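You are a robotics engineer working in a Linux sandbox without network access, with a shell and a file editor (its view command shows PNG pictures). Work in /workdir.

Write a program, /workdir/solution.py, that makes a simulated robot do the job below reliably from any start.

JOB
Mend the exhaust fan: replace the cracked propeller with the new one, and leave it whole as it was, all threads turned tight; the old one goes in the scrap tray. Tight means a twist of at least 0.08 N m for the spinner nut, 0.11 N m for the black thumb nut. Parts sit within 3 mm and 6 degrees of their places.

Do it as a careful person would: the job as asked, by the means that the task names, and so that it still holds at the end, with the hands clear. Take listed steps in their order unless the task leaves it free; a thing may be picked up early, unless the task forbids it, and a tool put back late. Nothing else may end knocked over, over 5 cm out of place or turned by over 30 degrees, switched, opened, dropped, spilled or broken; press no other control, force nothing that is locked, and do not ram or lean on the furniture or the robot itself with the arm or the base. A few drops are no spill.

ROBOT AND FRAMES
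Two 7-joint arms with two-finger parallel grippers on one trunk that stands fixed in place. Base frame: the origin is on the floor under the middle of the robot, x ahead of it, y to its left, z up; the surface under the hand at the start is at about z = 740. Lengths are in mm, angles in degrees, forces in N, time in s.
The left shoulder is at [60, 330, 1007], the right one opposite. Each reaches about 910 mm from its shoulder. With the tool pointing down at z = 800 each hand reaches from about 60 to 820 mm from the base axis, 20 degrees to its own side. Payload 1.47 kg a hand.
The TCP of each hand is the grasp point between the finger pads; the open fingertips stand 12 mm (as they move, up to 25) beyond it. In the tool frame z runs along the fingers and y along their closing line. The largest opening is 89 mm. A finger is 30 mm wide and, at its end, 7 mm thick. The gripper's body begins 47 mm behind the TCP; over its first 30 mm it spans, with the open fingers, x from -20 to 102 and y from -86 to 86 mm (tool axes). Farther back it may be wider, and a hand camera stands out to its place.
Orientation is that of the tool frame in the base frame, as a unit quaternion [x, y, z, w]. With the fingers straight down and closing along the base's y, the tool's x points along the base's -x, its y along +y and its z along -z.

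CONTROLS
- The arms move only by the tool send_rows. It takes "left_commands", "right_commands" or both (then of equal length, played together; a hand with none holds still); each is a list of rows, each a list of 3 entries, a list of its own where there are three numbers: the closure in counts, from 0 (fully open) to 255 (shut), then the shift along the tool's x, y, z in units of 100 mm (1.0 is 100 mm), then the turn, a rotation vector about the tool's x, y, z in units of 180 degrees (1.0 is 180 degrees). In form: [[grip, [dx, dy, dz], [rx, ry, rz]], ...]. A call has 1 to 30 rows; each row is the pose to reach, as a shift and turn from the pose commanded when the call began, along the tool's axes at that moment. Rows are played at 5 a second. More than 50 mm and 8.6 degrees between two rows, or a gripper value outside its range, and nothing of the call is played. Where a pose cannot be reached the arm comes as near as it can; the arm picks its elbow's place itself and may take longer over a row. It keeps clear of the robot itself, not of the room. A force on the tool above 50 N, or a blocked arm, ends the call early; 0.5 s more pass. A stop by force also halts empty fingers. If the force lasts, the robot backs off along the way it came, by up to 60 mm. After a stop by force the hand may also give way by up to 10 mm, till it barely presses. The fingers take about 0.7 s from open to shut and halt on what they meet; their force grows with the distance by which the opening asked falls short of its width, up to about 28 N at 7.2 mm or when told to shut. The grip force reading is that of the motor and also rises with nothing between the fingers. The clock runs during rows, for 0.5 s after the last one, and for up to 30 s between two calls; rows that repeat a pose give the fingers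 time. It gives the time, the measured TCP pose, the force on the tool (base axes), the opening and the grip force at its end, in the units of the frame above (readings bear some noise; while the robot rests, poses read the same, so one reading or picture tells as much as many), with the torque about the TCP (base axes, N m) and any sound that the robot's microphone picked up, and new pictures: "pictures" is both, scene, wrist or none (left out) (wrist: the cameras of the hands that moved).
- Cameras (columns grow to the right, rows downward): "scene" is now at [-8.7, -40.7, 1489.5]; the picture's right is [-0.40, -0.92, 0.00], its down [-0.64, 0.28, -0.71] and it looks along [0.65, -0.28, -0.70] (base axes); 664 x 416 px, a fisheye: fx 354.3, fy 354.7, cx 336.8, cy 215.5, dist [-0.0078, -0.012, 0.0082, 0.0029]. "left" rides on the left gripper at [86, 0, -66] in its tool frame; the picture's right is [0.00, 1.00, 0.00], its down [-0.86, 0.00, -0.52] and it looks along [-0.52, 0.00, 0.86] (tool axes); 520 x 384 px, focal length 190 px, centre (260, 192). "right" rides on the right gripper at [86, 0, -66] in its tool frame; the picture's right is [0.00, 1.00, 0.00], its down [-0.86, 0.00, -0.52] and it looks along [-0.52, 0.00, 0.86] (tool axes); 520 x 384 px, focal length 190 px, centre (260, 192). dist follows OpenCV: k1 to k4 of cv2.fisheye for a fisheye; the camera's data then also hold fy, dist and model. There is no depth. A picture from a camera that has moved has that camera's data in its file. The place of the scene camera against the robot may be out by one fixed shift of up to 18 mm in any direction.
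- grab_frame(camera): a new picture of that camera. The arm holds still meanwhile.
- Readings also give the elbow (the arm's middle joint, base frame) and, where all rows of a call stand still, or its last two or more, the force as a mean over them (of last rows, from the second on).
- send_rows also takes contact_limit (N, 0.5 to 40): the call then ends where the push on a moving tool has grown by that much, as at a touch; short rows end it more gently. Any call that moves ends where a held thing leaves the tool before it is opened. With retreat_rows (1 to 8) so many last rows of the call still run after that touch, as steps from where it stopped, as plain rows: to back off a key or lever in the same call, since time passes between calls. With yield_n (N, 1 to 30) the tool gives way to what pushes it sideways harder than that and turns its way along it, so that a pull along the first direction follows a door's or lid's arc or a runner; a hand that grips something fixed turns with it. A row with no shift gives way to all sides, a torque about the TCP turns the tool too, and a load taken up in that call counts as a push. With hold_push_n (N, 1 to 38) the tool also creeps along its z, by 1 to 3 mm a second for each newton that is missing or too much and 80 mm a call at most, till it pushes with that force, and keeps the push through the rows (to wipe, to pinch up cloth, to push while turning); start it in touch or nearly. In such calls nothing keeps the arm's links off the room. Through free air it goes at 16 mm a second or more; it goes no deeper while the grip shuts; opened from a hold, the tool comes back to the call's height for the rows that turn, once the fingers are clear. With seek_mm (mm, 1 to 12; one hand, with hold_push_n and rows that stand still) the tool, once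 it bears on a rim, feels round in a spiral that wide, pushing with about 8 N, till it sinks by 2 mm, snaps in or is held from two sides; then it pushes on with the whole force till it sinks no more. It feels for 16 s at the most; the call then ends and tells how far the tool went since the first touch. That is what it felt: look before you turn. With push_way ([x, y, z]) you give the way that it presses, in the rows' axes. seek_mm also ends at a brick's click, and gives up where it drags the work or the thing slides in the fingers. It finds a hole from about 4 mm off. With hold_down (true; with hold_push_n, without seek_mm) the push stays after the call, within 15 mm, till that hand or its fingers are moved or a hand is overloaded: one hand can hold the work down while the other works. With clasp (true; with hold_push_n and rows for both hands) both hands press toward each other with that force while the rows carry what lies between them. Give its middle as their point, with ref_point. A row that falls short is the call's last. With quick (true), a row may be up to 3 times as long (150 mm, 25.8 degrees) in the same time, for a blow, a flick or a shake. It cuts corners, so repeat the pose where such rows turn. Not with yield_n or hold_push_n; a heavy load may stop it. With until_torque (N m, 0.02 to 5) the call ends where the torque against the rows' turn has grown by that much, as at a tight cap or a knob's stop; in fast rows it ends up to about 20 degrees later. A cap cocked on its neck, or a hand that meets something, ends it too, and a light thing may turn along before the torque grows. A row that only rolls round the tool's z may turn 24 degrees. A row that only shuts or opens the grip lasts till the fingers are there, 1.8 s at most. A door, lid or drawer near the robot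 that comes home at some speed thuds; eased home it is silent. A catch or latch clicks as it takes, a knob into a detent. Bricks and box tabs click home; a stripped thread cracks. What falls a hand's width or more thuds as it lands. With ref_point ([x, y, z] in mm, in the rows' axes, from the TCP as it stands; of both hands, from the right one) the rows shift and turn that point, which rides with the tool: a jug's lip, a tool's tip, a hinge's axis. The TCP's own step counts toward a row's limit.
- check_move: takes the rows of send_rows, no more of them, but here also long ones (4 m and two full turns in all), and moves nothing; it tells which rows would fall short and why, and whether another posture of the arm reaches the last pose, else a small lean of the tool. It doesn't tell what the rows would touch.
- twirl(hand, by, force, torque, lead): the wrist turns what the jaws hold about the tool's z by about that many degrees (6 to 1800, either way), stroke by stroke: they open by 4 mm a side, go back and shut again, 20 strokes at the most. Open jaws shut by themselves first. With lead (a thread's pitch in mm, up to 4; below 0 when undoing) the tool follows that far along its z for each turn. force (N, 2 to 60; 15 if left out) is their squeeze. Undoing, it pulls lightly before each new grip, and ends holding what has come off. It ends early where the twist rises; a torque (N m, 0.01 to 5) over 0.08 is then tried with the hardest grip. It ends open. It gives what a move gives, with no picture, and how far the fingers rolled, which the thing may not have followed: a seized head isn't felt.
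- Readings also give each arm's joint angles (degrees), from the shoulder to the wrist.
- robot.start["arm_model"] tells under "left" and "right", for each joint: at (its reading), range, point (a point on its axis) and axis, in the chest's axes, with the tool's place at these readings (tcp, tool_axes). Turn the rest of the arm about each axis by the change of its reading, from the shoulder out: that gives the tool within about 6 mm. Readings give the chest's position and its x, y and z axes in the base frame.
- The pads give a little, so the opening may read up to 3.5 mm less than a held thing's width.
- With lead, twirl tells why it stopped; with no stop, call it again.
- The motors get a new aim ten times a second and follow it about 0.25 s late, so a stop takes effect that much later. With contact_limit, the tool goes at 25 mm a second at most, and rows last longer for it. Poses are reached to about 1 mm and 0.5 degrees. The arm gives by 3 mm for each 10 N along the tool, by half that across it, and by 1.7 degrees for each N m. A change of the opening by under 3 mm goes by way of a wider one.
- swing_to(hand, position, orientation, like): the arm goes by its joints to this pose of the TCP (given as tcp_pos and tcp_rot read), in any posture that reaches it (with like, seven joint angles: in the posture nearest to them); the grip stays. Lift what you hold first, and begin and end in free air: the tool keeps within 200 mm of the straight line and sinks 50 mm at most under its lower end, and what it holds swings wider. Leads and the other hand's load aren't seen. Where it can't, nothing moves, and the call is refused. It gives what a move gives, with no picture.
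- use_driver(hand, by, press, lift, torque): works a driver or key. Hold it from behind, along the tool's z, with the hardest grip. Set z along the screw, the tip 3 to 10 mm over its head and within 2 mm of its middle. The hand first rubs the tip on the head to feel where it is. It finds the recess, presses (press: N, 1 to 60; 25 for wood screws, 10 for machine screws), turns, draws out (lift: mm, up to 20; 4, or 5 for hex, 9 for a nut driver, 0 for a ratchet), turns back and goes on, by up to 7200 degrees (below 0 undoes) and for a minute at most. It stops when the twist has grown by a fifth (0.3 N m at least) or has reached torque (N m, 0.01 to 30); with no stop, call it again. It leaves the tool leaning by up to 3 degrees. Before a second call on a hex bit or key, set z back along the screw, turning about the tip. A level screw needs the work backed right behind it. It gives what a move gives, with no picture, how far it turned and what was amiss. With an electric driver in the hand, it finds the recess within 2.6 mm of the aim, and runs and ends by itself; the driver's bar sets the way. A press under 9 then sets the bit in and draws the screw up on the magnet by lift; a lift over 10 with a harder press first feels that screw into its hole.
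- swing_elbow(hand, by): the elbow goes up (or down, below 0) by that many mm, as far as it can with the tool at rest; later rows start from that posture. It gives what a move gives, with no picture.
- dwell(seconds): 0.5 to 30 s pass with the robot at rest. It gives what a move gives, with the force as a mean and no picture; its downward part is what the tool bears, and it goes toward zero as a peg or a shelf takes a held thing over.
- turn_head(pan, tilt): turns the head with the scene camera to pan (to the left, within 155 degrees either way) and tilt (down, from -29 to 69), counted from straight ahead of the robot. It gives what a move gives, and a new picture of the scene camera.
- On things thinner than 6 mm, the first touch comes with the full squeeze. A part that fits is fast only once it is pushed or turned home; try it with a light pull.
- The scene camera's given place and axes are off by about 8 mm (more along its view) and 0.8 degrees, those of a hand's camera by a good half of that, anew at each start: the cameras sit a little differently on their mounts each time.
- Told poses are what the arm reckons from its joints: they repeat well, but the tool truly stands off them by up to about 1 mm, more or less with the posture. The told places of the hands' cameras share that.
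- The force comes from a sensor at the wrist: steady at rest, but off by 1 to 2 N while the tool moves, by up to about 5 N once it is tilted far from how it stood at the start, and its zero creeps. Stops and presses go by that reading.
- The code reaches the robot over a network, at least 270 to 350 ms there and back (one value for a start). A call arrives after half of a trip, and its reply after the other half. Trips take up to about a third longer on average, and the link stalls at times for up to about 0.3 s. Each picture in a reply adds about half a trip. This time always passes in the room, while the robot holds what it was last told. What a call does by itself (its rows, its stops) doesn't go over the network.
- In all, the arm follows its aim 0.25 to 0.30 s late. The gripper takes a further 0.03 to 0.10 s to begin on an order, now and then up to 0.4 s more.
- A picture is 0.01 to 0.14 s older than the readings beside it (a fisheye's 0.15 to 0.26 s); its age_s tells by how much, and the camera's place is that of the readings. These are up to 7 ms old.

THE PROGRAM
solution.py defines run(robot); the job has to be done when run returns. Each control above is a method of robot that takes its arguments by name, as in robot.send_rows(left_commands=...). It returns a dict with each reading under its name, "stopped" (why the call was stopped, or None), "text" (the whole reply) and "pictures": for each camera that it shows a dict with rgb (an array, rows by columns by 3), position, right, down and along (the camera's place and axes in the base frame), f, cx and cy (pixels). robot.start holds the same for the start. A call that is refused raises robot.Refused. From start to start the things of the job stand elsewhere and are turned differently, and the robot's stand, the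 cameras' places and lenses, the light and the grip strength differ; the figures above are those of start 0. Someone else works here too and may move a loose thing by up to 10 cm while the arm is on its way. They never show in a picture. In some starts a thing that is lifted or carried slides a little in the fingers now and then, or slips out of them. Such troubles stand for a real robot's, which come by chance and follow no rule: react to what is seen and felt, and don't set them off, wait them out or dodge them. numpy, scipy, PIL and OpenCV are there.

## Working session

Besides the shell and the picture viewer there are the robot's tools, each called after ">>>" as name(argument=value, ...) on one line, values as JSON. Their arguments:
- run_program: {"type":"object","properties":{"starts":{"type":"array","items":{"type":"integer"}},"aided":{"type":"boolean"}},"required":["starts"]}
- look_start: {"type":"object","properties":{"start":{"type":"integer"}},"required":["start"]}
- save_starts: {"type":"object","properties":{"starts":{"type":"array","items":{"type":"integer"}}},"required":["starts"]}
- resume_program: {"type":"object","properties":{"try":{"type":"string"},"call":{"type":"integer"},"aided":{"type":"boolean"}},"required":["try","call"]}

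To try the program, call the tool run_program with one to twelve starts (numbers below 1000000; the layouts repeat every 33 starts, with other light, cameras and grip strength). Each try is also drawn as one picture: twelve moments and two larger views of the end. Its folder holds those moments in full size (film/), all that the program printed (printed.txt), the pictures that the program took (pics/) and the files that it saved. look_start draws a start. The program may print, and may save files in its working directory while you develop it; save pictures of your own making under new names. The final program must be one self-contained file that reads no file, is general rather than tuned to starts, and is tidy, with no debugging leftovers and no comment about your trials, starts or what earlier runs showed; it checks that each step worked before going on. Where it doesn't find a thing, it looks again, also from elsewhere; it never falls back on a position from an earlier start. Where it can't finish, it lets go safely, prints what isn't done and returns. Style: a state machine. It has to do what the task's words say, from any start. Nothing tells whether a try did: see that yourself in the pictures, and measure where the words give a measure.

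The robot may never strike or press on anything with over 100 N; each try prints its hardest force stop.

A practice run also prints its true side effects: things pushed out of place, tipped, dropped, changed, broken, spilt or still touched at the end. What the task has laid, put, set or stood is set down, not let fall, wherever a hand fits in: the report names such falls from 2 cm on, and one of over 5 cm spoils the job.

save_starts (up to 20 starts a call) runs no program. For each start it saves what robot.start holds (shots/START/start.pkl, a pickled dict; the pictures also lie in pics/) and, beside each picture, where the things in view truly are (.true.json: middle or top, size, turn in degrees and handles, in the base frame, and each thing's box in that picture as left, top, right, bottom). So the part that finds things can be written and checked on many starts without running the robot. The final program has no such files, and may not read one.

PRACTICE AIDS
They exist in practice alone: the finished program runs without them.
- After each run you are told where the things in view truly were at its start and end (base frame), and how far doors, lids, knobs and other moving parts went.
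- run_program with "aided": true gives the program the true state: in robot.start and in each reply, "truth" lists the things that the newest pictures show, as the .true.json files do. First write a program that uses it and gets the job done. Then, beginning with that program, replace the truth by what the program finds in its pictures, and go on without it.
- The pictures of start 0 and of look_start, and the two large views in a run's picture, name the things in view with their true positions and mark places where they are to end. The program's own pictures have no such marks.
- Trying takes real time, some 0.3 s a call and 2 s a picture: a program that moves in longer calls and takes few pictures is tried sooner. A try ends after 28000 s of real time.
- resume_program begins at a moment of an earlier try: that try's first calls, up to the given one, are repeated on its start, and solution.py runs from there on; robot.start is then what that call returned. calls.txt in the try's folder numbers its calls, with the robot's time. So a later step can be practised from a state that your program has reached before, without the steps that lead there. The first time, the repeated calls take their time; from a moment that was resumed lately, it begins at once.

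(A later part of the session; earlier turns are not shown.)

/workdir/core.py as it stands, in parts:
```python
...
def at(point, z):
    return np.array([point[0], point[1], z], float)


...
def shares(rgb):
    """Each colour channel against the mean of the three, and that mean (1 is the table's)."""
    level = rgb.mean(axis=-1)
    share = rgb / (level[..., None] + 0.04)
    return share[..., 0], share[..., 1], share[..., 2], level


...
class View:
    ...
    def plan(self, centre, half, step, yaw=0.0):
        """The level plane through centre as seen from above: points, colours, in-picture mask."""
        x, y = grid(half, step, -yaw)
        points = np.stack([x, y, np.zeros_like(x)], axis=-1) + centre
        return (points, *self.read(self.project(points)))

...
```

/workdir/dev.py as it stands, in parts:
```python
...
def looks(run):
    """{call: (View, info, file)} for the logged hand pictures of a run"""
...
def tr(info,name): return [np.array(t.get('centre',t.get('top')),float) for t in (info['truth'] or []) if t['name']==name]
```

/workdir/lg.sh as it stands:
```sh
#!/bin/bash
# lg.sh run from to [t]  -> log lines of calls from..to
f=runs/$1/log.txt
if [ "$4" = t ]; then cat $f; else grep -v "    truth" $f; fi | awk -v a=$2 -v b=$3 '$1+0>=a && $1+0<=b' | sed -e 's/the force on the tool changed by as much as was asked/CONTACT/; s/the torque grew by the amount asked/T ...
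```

View /workdir/v/a.png

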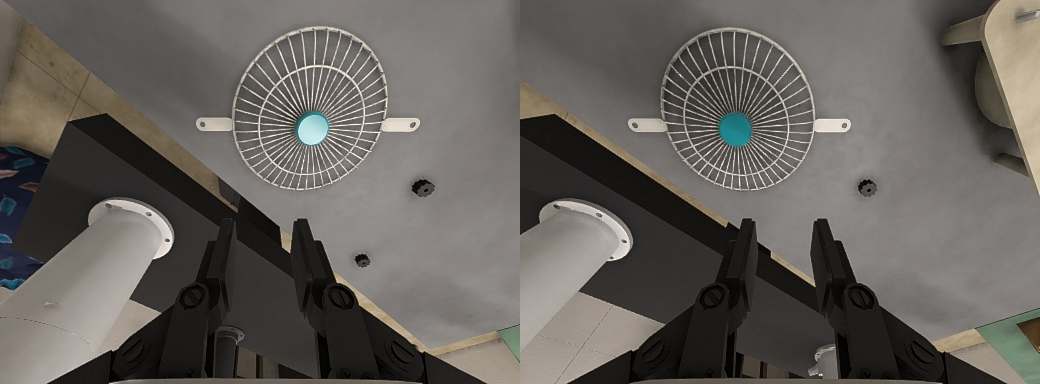

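```bash
cd /workdir && cat > t15.py <<'EOF'
from dev import *; import core
from core import *
for s in (1,2,7,17,23,9,19,6,29,22):
    run=f'013_start{s}'; Ls=looks(run)
    c=int([l for l in open(f'runs/{run}/log.txt') if 'GUARD_ON' in l][0].split()[0])
    out=[]
    for k in [k for k in Ls if k>c][:2]:
        v,info,f=Ls[k]; g=tr(info,'small wire guard')[0]
        pts,rgb,_=v.plan(at(g,770),10,2); r,gg,b,l=shares(rgb)
        out.append('lvl %.2f-%.2f g-r %.2f-%.2f b-g %.2f..%.2f'%(l.min(),l.max(),(gg-r).min(),(gg-r).max(),(b-gg).min(),(b-gg).max()))
    print(s,out,v.grey.round())
EOF
python3 t15.py; W=190 ./lg.sh 013_start0 108 132 t | sed -e 's/new [^;]*; //; s/nut [^;]*; //g; s/guard [^;]*; //; s/spin [^;]*; //' | cut -c1-190
```

```text
1 ['lvl 1.58-1.98 g-r 0.17-0.37 b-g 0.03..0.05', 'lvl 0.74-0.94 g-r 0.86-1.01 b-g 0.08..0.10'] [117. 113. 111.]
2 ['lvl 0.93-1.90 g-r 0.11-0.69 b-g -0.02..0.05', 'lvl 0.76-0.87 g-r 0.49-0.99 b-g 0.03..0.10'] [119. 122. 126.]
7 ['lvl 0.89-1.87 g-r 0.10-0.68 b-g -0.02..0.06', 'lvl 0.75-0.86 g-r 0.86-1.13 b-g 0.05..0.12'] [126. 130. 133.]
17 ['lvl 1.02-1.59 g-r 0.09-0.46 b-g -0.03..0.05', 'lvl 0.65-0.80 g-r 0.84-1.01 b-g 0.06..0.09'] [146. 145. 146.]
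23 ['lvl 0.83-1.93 g-r 0.15-0.56 b-g 0.01..0.07', 'lvl 0.82-0.93 g-r 0.34-1.01 b-g 0.02..0.11'] [111. 109. 110.]
9 ['lvl 1.80-2.03 g-r 0.17-0.29 b-g 0.02..0.04', 'lvl 0.68-0.82 g-r 0.77-0.95 b-g 0.07..0.11'] [118. 116. 111.]
19 ['lvl 1.56-1.88 g-r 0.17-0.32 b-g 0.01..0.04', 'lvl 0.76-0.86 g-r 0.66-1.07 b-g 0.07..0.13'] [125. 125. 127.]
6 ['lvl 1.50-2.02 g-r 0.17-0.37 b-g 0.02..0.06', 'lvl 0.76-0.90 g-r 0.72-1.00 b-g 0.06..0.12'] [119. 114. 106.]
29 ['lvl 1.52-1.89 g-r 0.12-0.33 b-g -0.06..0.03', 'lvl 0.87-0.98 g-r 0.80-0.97 b-g 0.06..0.10'] [120. 128. 135.]
22 ['lvl 1.28-1.68 g-r 0.12-0.26 b-g 0.01..0.04', 'lvl 0.62-0.78 g-r 0.88-0.96 b-g 0.07..0.10'] [145. 140. 138.]
 108  354.9   move l n7 <[371.0 435.2 934.7] 199.0 0> e[0.1 -0.3 -0.3] F[-0.4 -0.4 -0.1] Tz-0.000 w34.0 J1/7=30/23 
 109  356.8 swing_to
 110  362.9     truth old 599 139 780 y-90.0; tray 703 -138 744
 110  362.9   look r n25 <[588.5 91.0 933.1] 321.2 0> e[0.2 0.2 -0.6] F[0.5 0.2 -0.1] Tz-0.010 w88.8 J1/7=28/-96 
 111  367.4     truth old 599 139 780 y-90.0; tray 703 -138 744
 111  367.4   look r n17 <[532.9 91.9 898.6] 221.8 20> e[-0.3 -0.4 0.2] F[0.8 0.6 -0.4] Tz-0.010 w88.8 J1/7=34/3 
 112  371.9     truth old 599 139 780 y-90.0; tray 703 -138 744
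 112  371.9   look r n17 <[548.4 144.8 904.1] 121.2 0> e[0.1 -0.4 -0.5] F[0.4 0.5 -0.1] Tz-0.000 w88.8 J1/7=48/101 
 112  371.9     calibrate(([603.7 135.2 802.0] 135.00)) -> ([0.67 2.37 6.98 -0.85 0.44 -0.12],([599.16 138.33 802.00] 134.30))
 113  376.6     truth old 599 139 780 y-90.0; tray 703 -138 744
 113  376.6   look r n17 <[677.4 -145.6 894.8] 196.4 0> e[0.1 0.1 -0.3] F[0.4 0.6 -0.3] Tz-0.010 w88.8 J1/7=16/1 
 113  376.6     spot_tray([702.8 -139.1 744.0], 130, 0.55) -> ([703.05 -142.07 744.00] 4.00)
 113  376.6     fit_tray(([703.1 -142.1 744.0] 4.00)) -> ([703.37 -137.06 744.00] 5.95)
 113  376.6     find_tray([702.8 -139.1 744.0], 130) -> ([703.37 -137.06 744.00] 5.95)
 113  376.6 TAKE_OFF right cracked propeller 12.00 f
 114  381.0     truth old 599 139 780 y-90.0; tray 703 -138 744
 114  381.0   look r n16 <[598.6 138.6 850.1] 220.7 12> e[-0.6 0.3 0.1] F[0.1 0.6 -0.3] Tz-0.021 w42.0 J1/7=35/4 
 114  381.0     find_fan(([599.2 138.3 802.0] 134.30)) -> ([598.73 138.56 802.00] 134.23)
 114  381.0 GRASP right cracked propeller [598.7 138.6 767.0] <[598.7 138.6 850.0] 221.0 12>
 115  382.6   move r n3 <[598.9 138.5 850.3] 220.7 12> e[0.1 -0.1 0.3] F[0.4 0.6 -0.2] Tz-0.010 w42.0 J1/7=35/4 
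 116  387.3   feel r n19 <[598.9 138.0 787.5] 220.7 12> e[0.1 -0.6 0.0] F[0.1 0.3 -0.1] Tz-0.010 w42.0 J1/7=35/4 
 117  389.0   set_grip r n3 <[599.0 138.1 787.8] 221.1 12> e[0.2 -0.5 0.3] F[0.0 0.4 -0.1] Tz-0.011 w31.3 J1/7=35/4 
 118  392.1   feel r n11 <[598.9 138.1 833.1] 221.1 12> e[0.2 -0.5 0.6] F[0.1 0.3 -0.9] Tz-0.020 w31.3 J1/7=35/4 
 119  394.7     truth old 619 110 797 y-114.0 TILT25; tray 703 
 119  394.7   look r n16 <[642.7 22.9 865.5] 210.9 12> e[-60.7 159.9 40.0] F[0.5 -1.0 -0.9] Tz0.013 w0.0 J1/7=27/3 ['row 9: the held thing left the tool']
 119  394.7 TROUBLE scrap Trouble('the cracked propeller has left the fingers')
 119  394.7 RECOVER 
 120  396.7   set_grip r n3 <[641.8 24.5 865.8] 211.1 12> e[-0.9 1.6 0.3] F[-0.3 0.6 -0.4] Tz-0.032 w30.9 J1/7=27/3 
 120  396.7 RETRIEVE cracked propeller
 121  399.6   move r n10 <[536.8 -145.3 935.5] 193.8 7> e[-0.8 1.0 0.5] F[0.1 0.2 -0.4] Tz-0.010 w30.9 J1/7=19/8 
 122  401.4 swing_to
 122  401.4 LOCATE left cracked propeller
 123  405.7     truth old 619 110 797 y-114.0 TILT25; tray 703 -138 744 y-84.0; fan 599
 123  405.7   look l n17 <[599.8 149.4 857.7] 156.5 0> e[0.5 -0.0 0.3] F[-0.3 -0.2 0.2] Tz0.010 w34.0 J1/7=6/-0 
 124  408.3     truth old 619 110 797 y-114.0 TILT25; tray 703 
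 124  408.3   look l n8 <[560.1 58.4 857.7] 156.6 0> e[0.6 0.7 0.3] F[-0.4 -0.1 0.1] Tz0.020 w34.0 J1/7=14/10 
 124  408.3     blade_yaw(cracked propeller, [616.4 115.6 782.5]) -> -20.09
 124  408.3     find_part(cracked propeller, [618.0 87.8 740.0], 40, ()) -> ([616.37 115.61 782.46] -20.09)
 125  411.0   move l n8 <[487.3 194.7 934.3] 170.8 0> e[-0.3 0.1 -0.7] F[-0.4 -0.3 -0.1] Tz0.010 w34.0 J1/7=5/8 
 126  412.6 swing_to
 126  412.6 SCRAP 
 127  417.5     truth old 619 110 797 y-114.0 TILT25; tray 703 
 127  417.5   look r n20 <[677.7 -143.9 895.1] 196.6 0> e[-0.1 -0.2 0.0] F[-0.1 0.5 -1.0] Tz-0.010 w30.9 J1/7=8/5 
 127  417.5     spot_tray([703.4 -137.1 744.0], 130, 0.55) -> ([700.59 -140.27 744.00] 4.00)
 127  417.5     fit_tray(([700.6 -140.3 744.0] 4.00)) -> ([703.02 -137.22 744.00] 5.96)
 127  417.5     find_tray([703.4 -137.1 744.0], 130) -> ([703.02 -137.22 744.00] 5.96)
 127  417.5 PICK right cracked propeller 0.00
 127  417.5 LOCATE right cracked propeller
 128  421.9     truth old 619 110 797 y-114.0 TILT25; tray 703 
 128  421.9   look r n16 <[550.6 129.0 899.5] 218.9 0> e[-0.7 0.3 0.2] F[0.3 0.4 -0.6] Tz-0.010 w30.9 J1/7=32/10 
 129  424.6     truth old 619 110 797 y-114.0 TILT25; tray 703 
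 129  424.6   look r n8 <[614.1 50.3 899.9] 218.6 0> e[0.3 -0.3 0.6] F[0.2 0.8 -0.5] Tz-0.010 w30.9 J1/7=25/2 
 129  424.6     blade_yaw(cracked propeller, [617.0 115.1 782.6]) -> -17.73
 129  424.6     find_part(cracked propeller, [616.4 115.6 782.5], 40, ()) -> ([616.99 115.15 782.64] -17.73)
 130  428.1     truth old 619 110 797 y-114.0 TILT25; tray 703 
 130  428.1   look r n11 <[617.0 115.3 831.0] 173.8 12> e[-0.0 0.2 0.4] F[0.4 0.6 -0.5] Tz-0.031 w42.0 J1/7=38/54 
 130  428.1     fit_part[pick](cracked propeller, [617.0 115.1 782.6]) -> [0.00 0.75]
 130  428.1 GRASP right cracked propeller [617.0 115.5 782.6] <[617.0 115.1 803.1] 173.6 12>
 131  429.8   move r n3 <[616.9 115.5 830.5] 173.9 12> e[-0.1 0.0 -0.1] F[0.4 0.8 -0.5] Tz-0.032 w42.0 J1/7=38/54 
 132  432.4   feel r n11 <[617.3 116.2 808.8] 173.9 12> e[0.3 0.7 5.7] F[0.6 0.7 -0.1] Tz-0.002 w42.0 J1/7=38/55 ["row 9: CONTACT
 132  432.4 TROUBLE grasp Trouble('the fingers met something over the cracked propeller')
 132  432.4 RECOVER 
```

```bash
cd /workdir && W=400 ./lg.sh 013_start24 121 150 t | sed -e 's/new [^;]*; //; s/nut [0-9][^;]*; //g; s/guard [^;]*; //' | cut -c1-170
```

```text
 121  409.8   tugs l n15 <[649.2 89.9 802.0] 276.9 0> e[-0.3 0.2 -3.9] F[3.5 -1.0 -6.4] Tz-0.010 w22.8 J1/7=45/105 
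 122  413.5   turn_freely l n13 <[649.6 89.7 802.2] 38.8 0> e[0.1 0.0 0.3] F[0.1 0.0 0.4] Tz0.020 w34.0 J1/7=12/-114 
 123  417.6   tugs l n15 <[649.1 89.7 806.3] 276.6 0> e[-0.4 0.0 -0.1] F[-0.4 0.0 0.2] Tz0.010 w22.8 J1/7=45/104 
 124  419.3   feel l n4 <[648.9 89.6 814.9] 276.6 0> e[-0.6 -0.1 -0.1] F[-0.3 0.1 0.6] Tz0.010 w22.8 J1/7=45/105 
 125  420.7     truth spin 649 90 821 y130.0; old 649 90 780 y-90.0; tray 760 -188 744 y-92.0; fan 649 90 776 y-90.0
 125  420.7 turn_head 
 125  420.7     free_place(([649.5 89.7 802.0] 135.07), [389.5 159.7 802.0], 22, (([340.2 -50.1 740.0],31),([423.8 -41.4 740.0],31),([394.8 159.6 740.0],150),([589.0 -168
 125  420.7 SET_DOWN left [424.5 374.7 740.0] Place.TABLE
 126  424.7   move l n18 <[465.6 325.6 787.0] 204.1 0> e[41.1 -49.1 14.0] F[-0.4 2.6 -0.2] Tz0.020 w0.0 J1/7=36/21 ['heard: thud', 'row 15: the held thing left the tool']
 126  424.7 TROUBLE set_down Trouble('the spinner nut has left the fingers')
 126  424.7 RECOVER 
 127  426.5   set_grip l n3 <[466.3 321.9 786.9] 204.0 0> e[0.7 -3.7 -0.1] F[-0.1 0.3 0.6] Tz0.010 w30.7 J1/7=36/22 
 127  426.5 RETRIEVE spinner nut
 127  426.5 LOCATE left spinner nut
 128  429.1     truth spin 533 238 748 y101.0; old 649 90 780 y-90.0; tray 760 -188 744 y-92.0; fan 649 90 776 y-90.0
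 128  429.1   look l n8 <[467.4 324.0 826.7] 172.1 0> e[1.0 -3.6 0.4] F[-0.3 0.1 0.1] Tz0.010 w30.7 J1/7=35/-6 
 129  431.8     truth spin 533 238 748 y101.0; old 649 90 780 y-90.0; tray 760 -188 744 y-92.0; fan 649 90 776 y-90.0
 129  431.8   look l n8 <[459.7 225.8 855.5] 172.2 0> e[0.2 -1.9 -0.2] F[-0.1 0.2 0.1] Tz0.020 w30.7 J1/7=40/9 
 129  431.8     find_part(spinner nut, [508.5 270.6 740.0], 40, ()) -> ([533.06 238.47 740.00] 0.00)
 130  434.4   move l n7 <[427.4 295.9 935.3] 180.5 0> e[-0.2 -0.8 0.3] F[-0.2 0.2 -0.2] Tz0.010 w30.7 J1/7=36/15 
 131  436.6 swing_to
 131  436.6 SPINNER_OFF 
 131  436.6 SCRAP 
 132  442.3     truth spin 533 238 748 y101.0; old 649 90 780 y-90.0; tray 760 -188 744 y-92.0; fan 649 90 776 y-90.0
 132  442.3   look r n24 <[625.4 39.2 934.7] 315.5 0> e[-0.1 0.4 1.2] F[-0.3 -0.4 0.3] Tz-0.020 w88.8 J1/7=24/-96 
 133  446.8     truth spin 533 238 748 y101.0; old 649 90 780 y-90.0; tray 760 -188 744 y-92.0; fan 649 90 776 y-90.0
 133  446.8   look r n17 <[587.2 45.4 899.2] 215.4 20> e[-0.3 0.6 0.6] F[-0.7 -0.2 -0.4] Tz-0.041 w88.8 J1/7=30/2 
 134  451.3     truth spin 533 238 748 y101.0; old 649 90 780 y-90.0; tray 760 -188 744 y-92.0; fan 649 90 776 y-90.0
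 134  451.3   look r n17 <[593.7 92.6 904.3] 115.6 0> e[0.1 0.3 -0.1] F[-0.2 -0.5 0.1] Tz-0.020 w88.8 J1/7=43/100 
 134  451.3     calibrate(([649.5 89.7 802.0] 135.00)) -> ([-0.39 -1.11 -0.33 -0.28 -0.08 0.10],([649.55 89.84 802.00] 135.34))
 135  455.9     truth spin 533 238 748 y101.0; old 649 90 780 y-90.0; tray 760 -188 744 y-92.0; fan 649 90 776 y-90.0
 135  455.9   look r n17 <[745.8 -209.6 885.0] 190.0 12> e[-0.2 -0.6 -0.7] F[-0.6 -0.4 0.0] Tz-0.019 w88.8 J1/7=10/-0 
 135  455.9     spot_tray([804.2 -198.0 744.0], 130, 0.55) -> ([762.25 -191.99 744.00] 0.00)
 135  455.9     fit_tray(([762.2 -192.0 744.0] 0.00)) -> ([760.57 -187.89 744.00] -2.12)
 135  455.9     find_tray([804.2 -198.0 744.0], 130) -> ([760.57 -187.89 744.00] -2.12)
 135  455.9 TAKE_OFF right cracked propeller 12.00 f
 136  460.9     truth spin 533 238 748 y101.0; old 649 90 780 y-90.0; tray 760 -188 744 y-92.0; fan 649 90 776 y-90.0
 136  460.9   look r n17 <[648.9 89.6 850.2] 215.3 12> e[-0.6 -0.3 0.2] F[-0.4 -0.4 -0.1] Tz-0.020 w41.9 J1/7=31/3 
 136  460.9     find_fan(([649.6 89.8 802.0] 135.34)) -> ([649.71 89.18 802.00] 135.26)
 136  460.9 GRASP right cracked propeller [649.7 89.2 767.0] <[649.7 89.2 850.0] 215.4 12>
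 137  462.7   move r n3 <[650.1 89.5 850.1] 215.3 12> e[0.4 0.3 0.1] F[-0.4 -0.3 -0.1] Tz-0.030 w41.9 J1/7=31/3 
 138  467.4   feel r n19 <[649.5 89.9 787.9] 215.3 12> e[-0.2 0.7 0.4] F[-0.6 -0.4 0.0] Tz-0.020 w41.9 J1/7=31/3 
 139  469.3   set_grip r n3 <[649.5 89.8 788.0] 215.3 12> e[-0.2 0.6 0.5] F[-0.7 -0.5 -0.2] Tz-0.030 w31.7 J1/7=31/3 
 140  471.6   feel r n11 <[649.7 89.6 813.9] 215.3 12> e[-0.0 0.5 -18.6] F[-0.6 -0.2 -0.3] Tz-0.040 w0.0 J1/7=31/3 ['row 8: the held thing left the tool']
 140  471.6 TROUBLE take_off Trouble('the cracked propeller has left the fingers')
 140  471.6 RECOVER 
 141  473.5   set_grip r n3 <[649.8 89.8 814.8] 215.3 12> e[0.1 0.1 0.9] F[-0.5 -0.3 0.0] Tz-0.030 w30.7 J1/7=31/3 
 141  473.5 RETRIEVE cracked propeller
 142  476.7   move r n11 <[542.0 -106.7 934.6] 196.4 7> e[0.2 -0.5 -0.4] F[-0.4 -0.3 -0.1] Tz-0.030 w30.7 J1/7=23/10 
 143  479.4 swing_to
 143  479.4 LOCATE left cracked propeller
 144  483.9     truth spin 533 238 748 y101.0; old 649 90 780 y-91.0; tray 760 -188 744 y-92.0; fan 649 90 776 y-90.0
 144  483.9   look l n18 <[628.8 151.5 857.3] 157.5 0> e[-0.8 -0.9 -0.3] F[-0.2 0.3 0.2] Tz0.020 w30.7 J1/7=6/0 
 145  486.6     truth spin 533 238 748 y101.0; old 649 90 780 y-91.0; tray 760 -188 744 y-92.0; fan 649 90 776 y-90.0
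 145  486.6   look l n8 <[591.7 59.6 858.0] 157.5 0> e[-0.1 -0.3 0.4] F[-0.2 0.2 0.5] Tz0.020 w30.7 J1/7=14/10 
 145  486.6     find_part(cracked propeller, [649.7 89.2 740.0], 40, ()) -> None
 145  486.6     find_part(cracked propeller, [649.7 89.2 740.0], 150, ()) -> None
 146  489.3     truth spin 533 238 748 y101.0; old 649 90 780 y-91.0; tray 760 -188 744 y-92.0; fan 649 90 776 y-90.0
 146  489.3   look l n7 <[652.2 88.9 924.6] 158.0 0> e[-0.5 -0.1 -0.5] F[-0.4 0.2 0.2] Tz0.020 w30.7 J1/7=13/5 
 147  491.9     truth spin 533 238 748 y101.0; old 649 90 780 y-91.0; tray 760 -188 744 y-92.0; fan 649 90 776 y-90.0
 147  491.9   look l n7 <[628.8 158.1 857.4] 158.1 0> e[-0.3 -0.2 -0.2] F[-0.2 0.3 0.2] Tz0.020 w30.7 J1/7=6/-0 
 148  494.7     truth spin 533 238 748 y101.0; old 649 90 780 y-91.0; tray 760 -188 744 y-92.0; fan 649 90 776 y-90.0
 148  494.7   look l n8 <[592.8 64.9 857.9] 158.3 0> e[0.7 -0.5 0.3] F[-0.2 -0.2 0.5] Tz0.020 w30.7 J1/7=14/10 
 148  494.7     find_part(cracked propeller, [649.7 95.2 740.0], 40, ()) -> None
 148  494.7     find_part(cracked propeller, [649.7 95.2 740.0], 150, ()) -> None
 149  499.2     truth spin 533 238 748 y101.0; old 649 90 780 y-91.0; tray 760 -188 744 y-92.0; fan 649 90 776 y-90.0
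 149  499.2   look l n16 <[649.8 86.3 925.3] 68.0 0> e[0.2 0.1 0.2] F[-0.3 0.1 0.5] Tz0.020 w30.7 J1/7=4/-80 
 150  503.5     truth spin 533 238 748 y101.0; old 649 90 780 y-91.0; tray 760 -188 744 y-92.0; fan 649 90 776 y-90.0
 150  503.5   look l n16 <[632.4 152.2 857.5] 157.7 0> e[-0.1 -0.2 -0.1] F[-0.4 0.1 0.5] Tz0.030 w30.7 J1/7=7/-1 
```

```bash
cd /workdir && cat > t16.py <<'EOF'
from dev import *; import core
from core import *
A=looks('013_start0'); B=looks('013_start24'); C=looks('013_start1')
c=int([l for l in open('runs/013_start1/log.txt') if 'OFFER' in l][0].split()[0])
e=[k for k in C if k<c][-6:]
print([(k,C[k][1]['pose'][0].round()) for k in e])
ims=[cv2.imread(x[2]) for x in (A[123],A[124],B[144],B[145])]
cv2.imwrite('v/a.png',np.vstack([np.hstack([i[:300] for i in ims[:2]]),np.hstack([i[:300] for i in ims[2:]])]))
EOF
python3 t16.py; ls runs/013_start0/film
```

```text
[(139, array([ 757., -138.,  825.])), (143, array([ 756., -139.,  810.])), (144, array([ 699., -155.,  886.])), (145, array([343., -60., 857.])), (146, array([ 402., -141.,  857.])), (147, array([427., -69., 788.]))]
00_0s.png
01_23s.png
02_52s.png
03_96s.png
04_120s.png
05_155s.png
06_201s.png
07_238s.png
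08_302s.png
09_406s.png
10_503s.png
11_602s.png
```

View /workdir/v/a.png

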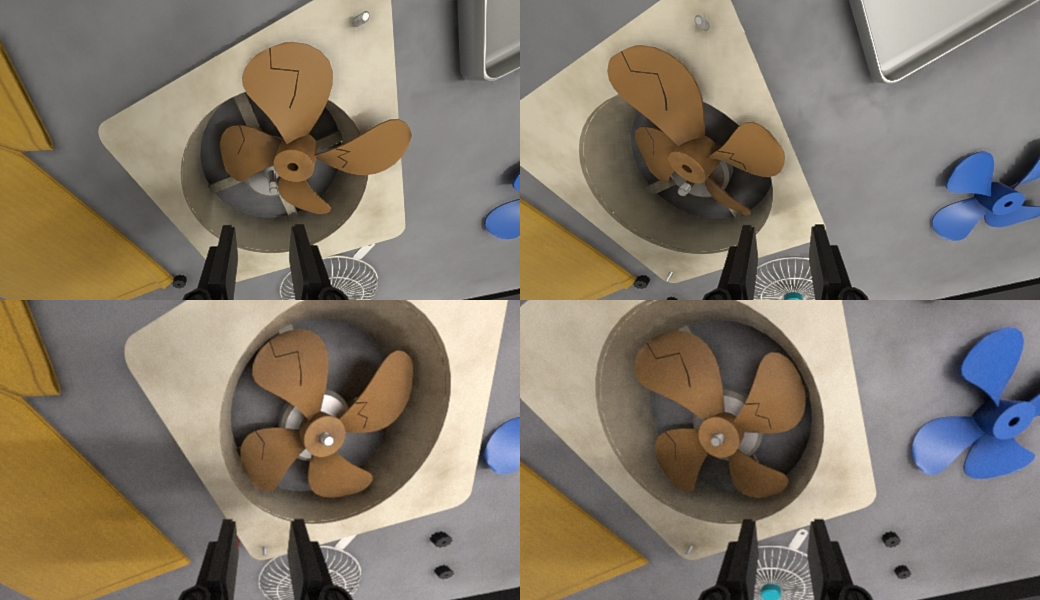

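```bash
cd /workdir; ls; wc -l src/*.py; cat build.py; cat src/p0_head.py src/p1_view.py
```

```text
build.py
core.py
dev.py
dev1.py
devlog.py
ex1.py
ex2.py
ex3.py
ex4.py
ex5.py
ex6.py
ex7.py
lg.sh
lib0.py
log.txt
mont.py
pics
runs
shots
solution.py
src
src_v1
start0
t1.py
t10.py
t11.py
t12.py
t13.py
t14.py
t15.py
t16.py
t2.py
t3.py
t4.py
t5.py
t6.py
t7.py
t8.py
t9.py
tools_list.py
v
   24 src/p0_head.py
  249 src/p1_view.py
  352 src/p2_find.py
  274 src/p3_arm.py
  640 src/p4_job.py
 1539 total
import glob,sys
src=''.join(open(f).read() for f in sorted(glob.glob('/workdir/src/p*.py')))
open('/workdir/core.py','w').write(src)
if len(sys.argv)>1:
    extra=''.join(open(f).read() for f in sys.argv[1:] if f!='final')
    open('/workdir/solution.py','w').write(src+extra)
"""Mend the exhaust fan: swap the cracked propeller for the new one.

Lengths are in mm, angles in degrees and forces in N, all in the robot's base frame.
"""
import math
from collections import Counter
from contextlib import suppress
from dataclasses import dataclass, replace
from enum import Enum

import cv2
import numpy as np
from scipy.optimize import least_squares
from scipy.spatial.transform import Rotation

UP = np.array([0.0, 0.0, 1.0])

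# The fan and the things round it. Heights of the fan's features are given above the floor.
TABLE_Z = 740.0
PLATE_Z, PLATE_HALF, PLATE_CORNER = 802.0, 105.0, 14.0
STUD_RADIUS, STUD_TOP = 121.6, 813.0
GUARD_RING, TAB_HALF, TAB_THICKNESS = 87.5, 7.5, 2.0
TRAY_HALF, TRAY_FLOOR, TRAY_RIM = 95.0, 744.0, 765.0


# ---------------------------------------------------------------- geometry

def unit(angle):
    """Level unit vector (or vectors) with this bearing."""
    angle = np.radians(angle)
    return np.stack([np.cos(angle), np.sin(angle), np.zeros_like(angle)], axis=-1)


def bearing(vector):
    return math.degrees(math.atan2(vector[1], vector[0]))


def wrap(angle, period=360.0):
    return (angle + period / 2) % period - period / 2


def at(point, z):
    return np.array([point[0], point[1], z], float)


def apart(a, b):
    """Level distance between points."""
    return np.linalg.norm((a - b)[..., :2], axis=-1)


def first_of(results):
    return next((result for result in results if result is not None), None)


@dataclass
class Spot:
    """Where a thing is: a point on its axis, and how it is turned."""
    point: np.ndarray
    yaw: float = 0.0


# ---------------------------------------------------------------- pictures

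def ramp(value, low, high):
    return np.clip((value - low) / (high - low), 0.0, 1.0)


def shares(rgb):
    """Each colour channel against the mean of the three, and that mean (1 is the table's)."""
    level = rgb.mean(axis=-1)
    share = rgb / (level[..., None] + 0.04)
    return share[..., 0], share[..., 1], share[..., 2], level


def cream(rgb):
    r, g, b, level = shares(rgb)
    return ramp(r - b, 0.05, 0.10) * ramp(r - b, 0.42, 0.30) * ramp(level, 0.62, 0.82)


def teal(rgb):
    r, g, b, _ = shares(rgb)
    return ramp(g - r, 0.35, 0.65) * ramp(b - g, 0.35, 0.20)


def blue(rgb):
    r, g, b, _ = shares(rgb)
    return ramp(b - r, 0.22, 0.42) * ramp(b - g, 0.15, 0.28)


def brown(rgb):
    r, g, b, _ = shares(rgb)
    return ramp(r - g, 0.16, 0.26) * ramp(r - g, 0.85, 0.65) * ramp(b, 0.30, 0.42) * ramp(g - b, 0.08, 0.16)


def red(rgb):
    r, g, b, _ = shares(rgb)
    return ramp(r - g, 0.45, 0.80) * ramp(g - b, 0.30, 0.15)


def black(rgb):
    r, _, b, level = shares(rgb)
    return ramp(level, 0.62, 0.48) * ramp(abs(r - b), 0.40, 0.25)


def dark(rgb):
    r, _, b, level = shares(rgb)
    return ramp(level, 0.82, 0.68) * ramp(abs(r - b), 0.30, 0.18)


def white(rgb):
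    r, _, b, level = shares(rgb)
    return ramp(level, 1.15, 1.35) * ramp(r - b, 0.13, 0.08)


def table_colour(rgb):
    """The colour of the grey that fills most of a picture."""
    pixels = rgb[::3, ::3].reshape(-1, 3).astype(np.float32) + 1
    level = pixels.mean(axis=1)
    grey = pixels[(np.ptp(pixels, axis=1) < 0.18 * level) & (level > 50) & (level < 180)]
    if len(grey) < 200:
        return np.full(3, 120.0, np.float32)
    level = grey.mean(axis=1, keepdims=True)
    return np.median(grey / level, axis=0) * np.median(level)


class View:
    """A picture, scaled so that the table reads (1, 1, 1), with the pose of its camera."""

    def __init__(self, picture, position=None, axes=None, grey=None):
        self.picture = picture
        self.grey = table_colour(picture["rgb"]) if grey is None else grey
        self.rgb = picture["rgb"].astype(np.float32) / self.grey.astype(np.float32)
        self.told_position = np.array(picture["position"] if position is None else position, float)
        self.told_axes = np.array([picture[k] for k in ("right", "down", "along")] if axes is None else axes, float)
        self.position, self.axes = self.told_position, self.told_axes

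    def remount(self, error):
        """Apply a mounting error: a shift and a turn, both in the camera's own axes."""
        self.position = self.told_position + error[:3] @ self.told_axes
        self.axes = cv2.Rodrigues(np.radians(error[3:]))[0].T @ self.told_axes
        return self

    def project(self, points):
        q = (points - self.position) @ self.axes.T
        p = self.picture
        if p.get("model") == "fisheye":
            radius = np.hypot(q[..., 0], q[..., 1]) + 1e-9
            angle = np.arctan2(radius, q[..., 2])
            scale = angle * np.polyval([*p["dist"][::-1], 1.0], angle ** 2) / radius
        else:
            scale = 1.0 / np.maximum(q[..., 2], 1e-3)
        return np.stack([p["cx"] - 0.5 + p["f"] * q[..., 0] * scale,
                         p["cy"] - 0.5 + p.get("fy", p["f"]) * q[..., 1] * scale], axis=-1)

    def behind(self, point, z):
        """Where the line of sight through the point is at this height."""
        sight = point - self.position
        return self.position + sight * (z - self.position[2]) / sight[2]

    def read(self, pixels):
        """Colours at these pixels, and which of them lie in the picture."""
        pixels = np.clip(pixels, -10, 10000).astype(np.float32)
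        flat = pixels.reshape(-1, pixels.shape[-2], 2)
        rgb = cv2.remap(self.rgb, flat, None, cv2.INTER_LINEAR, borderMode=cv2.BORDER_REPLICATE)
        rows, columns = self.rgb.shape[:2]
        seen = (pixels >= 0).all(axis=-1) & (pixels[..., 0] <= columns - 1) & (pixels[..., 1] <= rows - 1)
        return rgb.reshape(*pixels.shape[:-1], 3), seen

    def share(self, colour, points):
        """How much of this colour lies at those of the points that are in the picture."""
        rgb, seen = self.read(self.project(points))
        return float(colour(rgb)[seen].mean()) if seen.any() else 0.0

    def plan(self, centre, half, step, yaw=0.0):
        """The level plane through centre as seen from above: points, colours, in-picture mask."""
        x, y = grid(half, step, -yaw)
        points = np.stack([x, y, np.zeros_like(x)], axis=-1) + centre
        return (points, *self.read(self.project(points)))

    def edges(self, points, normals, reach, border):
        """Look along each normal for an edge that border(inner, outer) likes.

        Gives the edges' pixels, their normals in the picture and which points had one.
        """
        pixels = self.project(points)
        along = self.project(points + 0.5 * np.cross(UP, normals)) - pixels
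        across = np.stack([along[:, 1], -along[:, 0]], axis=1)
        across *= np.sign(((self.project(points + 0.5 * normals) - pixels) * across).sum(axis=1))[:, None]
        across /= np.linalg.norm(across, axis=1, keepdims=True) + 1e-9
        ticks = np.arange(-reach - 2.0, reach + 2.01, 0.5)
        rgb, seen = self.read(pixels[:, None] + ticks[:, None] * across[:, None])
        slope = np.linalg.norm(rgb[:, 5:-3] - rgb[:, 3:-5], axis=-1)
        fit = border(rgb[:, :-8], rgb[:, 8:]) * seen[:, :-8] * seen[:, 8:]
        ticks = ticks[4:-4]
        score = slope * fit * (1 - 0.4 * (ticks / reach) ** 2)
        index, best = np.arange(len(points)), score.argmax(axis=1)
        near = np.clip(best[:, None] + np.arange(-3, 4), 0, len(ticks) - 1)
        weight = np.maximum(slope[index[:, None], near] - 0.4 * slope[index, best, None], 0) + 1e-9
        offset = (weight * ticks[near]).sum(axis=1) / weight.sum(axis=1)
        return pixels + offset[:, None] * across, across, (score[index, best] > 0.025) & (fit[index, best] > 0.3)


def crossing(views, points):
    """Where the lines of sight through the points meet, and by how much they miss each other."""
    sights = [point - view.position for view, point in zip(views, points)]
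    across = [np.eye(3) - np.outer(sight, sight) / (sight @ sight) for sight in sights]
    meeting = np.linalg.pinv(sum(across)) @ sum(plane @ point for plane, point in zip(across, points))
    return meeting, sum(np.linalg.norm(plane @ (meeting - point)) for plane, point in zip(across, points))


def fit_outline(views, outline, start, spread, border, reaches):
    """Fit outline(values, view) -> (points, normals) to the edges in the views.

    spread says how far each value may lie from its start; reaches are the search widths in
    pixels, round by round. Gives the values and which points of the outline an edge agrees with.
    """
    start, spread = np.array(start, float), np.array(spread, float)
    values = start

    def misses(trial):
        return np.concatenate([((view.project(outline(trial, view)[0]) - pixels) * across).sum(axis=1)
                               for view, (pixels, across, _) in zip(views, found)])

    for reach in reaches:
        found = [view.edges(*outline(values, view), reach, border) for view in views]
        usable = np.concatenate([f[2] for f in found])
        scale = max(0.35, reach / 8)

        def residuals(trial):
            miss = misses(trial)[usable] / scale
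            return np.concatenate([np.sign(miss) * np.sqrt(np.log1p(miss ** 2)), (trial - start) / spread])

        values = least_squares(residuals, values, method="lm", xtol=1e-5, ftol=1e-4, max_nfev=40 * len(start)).x
    return values, usable & (abs(misses(values)) < 0.9)


def rounded_square(half, corner, spacing):
    """Points and outward normals of a square with round corners, about the origin."""
    run = np.linspace(corner - half, half - corner, round(2 * (half - corner) / spacing) + 1)
    bend = np.array([22.5, 45.0, 67.5])
    points, normals = [], []
    for side in (0.0, 90.0, 180.0, 270.0):
        out, on = unit(side), unit(side + 90)
        points += [half * out + run[:, None] * on, (half - corner) * (out + on) + corner * unit(side + bend)]
        normals += [np.tile(out, (len(run), 1)), unit(side + bend)]
    return np.concatenate(points), np.concatenate(normals)


def turned(vectors, yaw):
    return vectors @ np.array([unit(yaw), unit(yaw + 90), UP])


def match(field, kernel):
    """Sum of field under kernel, with the kernel's middle on each cell."""
    return cv2.filter2D(field.astype(np.float32), -1, kernel.astype(np.float32), borderType=cv2.BORDER_CONSTANT)


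def grid(half, step, yaw=0.0):
    """Coordinates of a square grid's cells in axes turned by yaw."""
    ticks = np.arange(-round(half / step), round(half / step) + 1) * step
    x, y = np.meshgrid(ticks, ticks, indexing="ij")
    c, s = unit(yaw)[:2]
    return c * x + s * y, c * y - s * x


def contrast(inside, outside):
    return inside / inside.sum() - outside / outside.sum()


def peak(score, points):
    index = np.unravel_index(score.argmax(), score.shape)
    return float(score[index]), points[index].copy()
```

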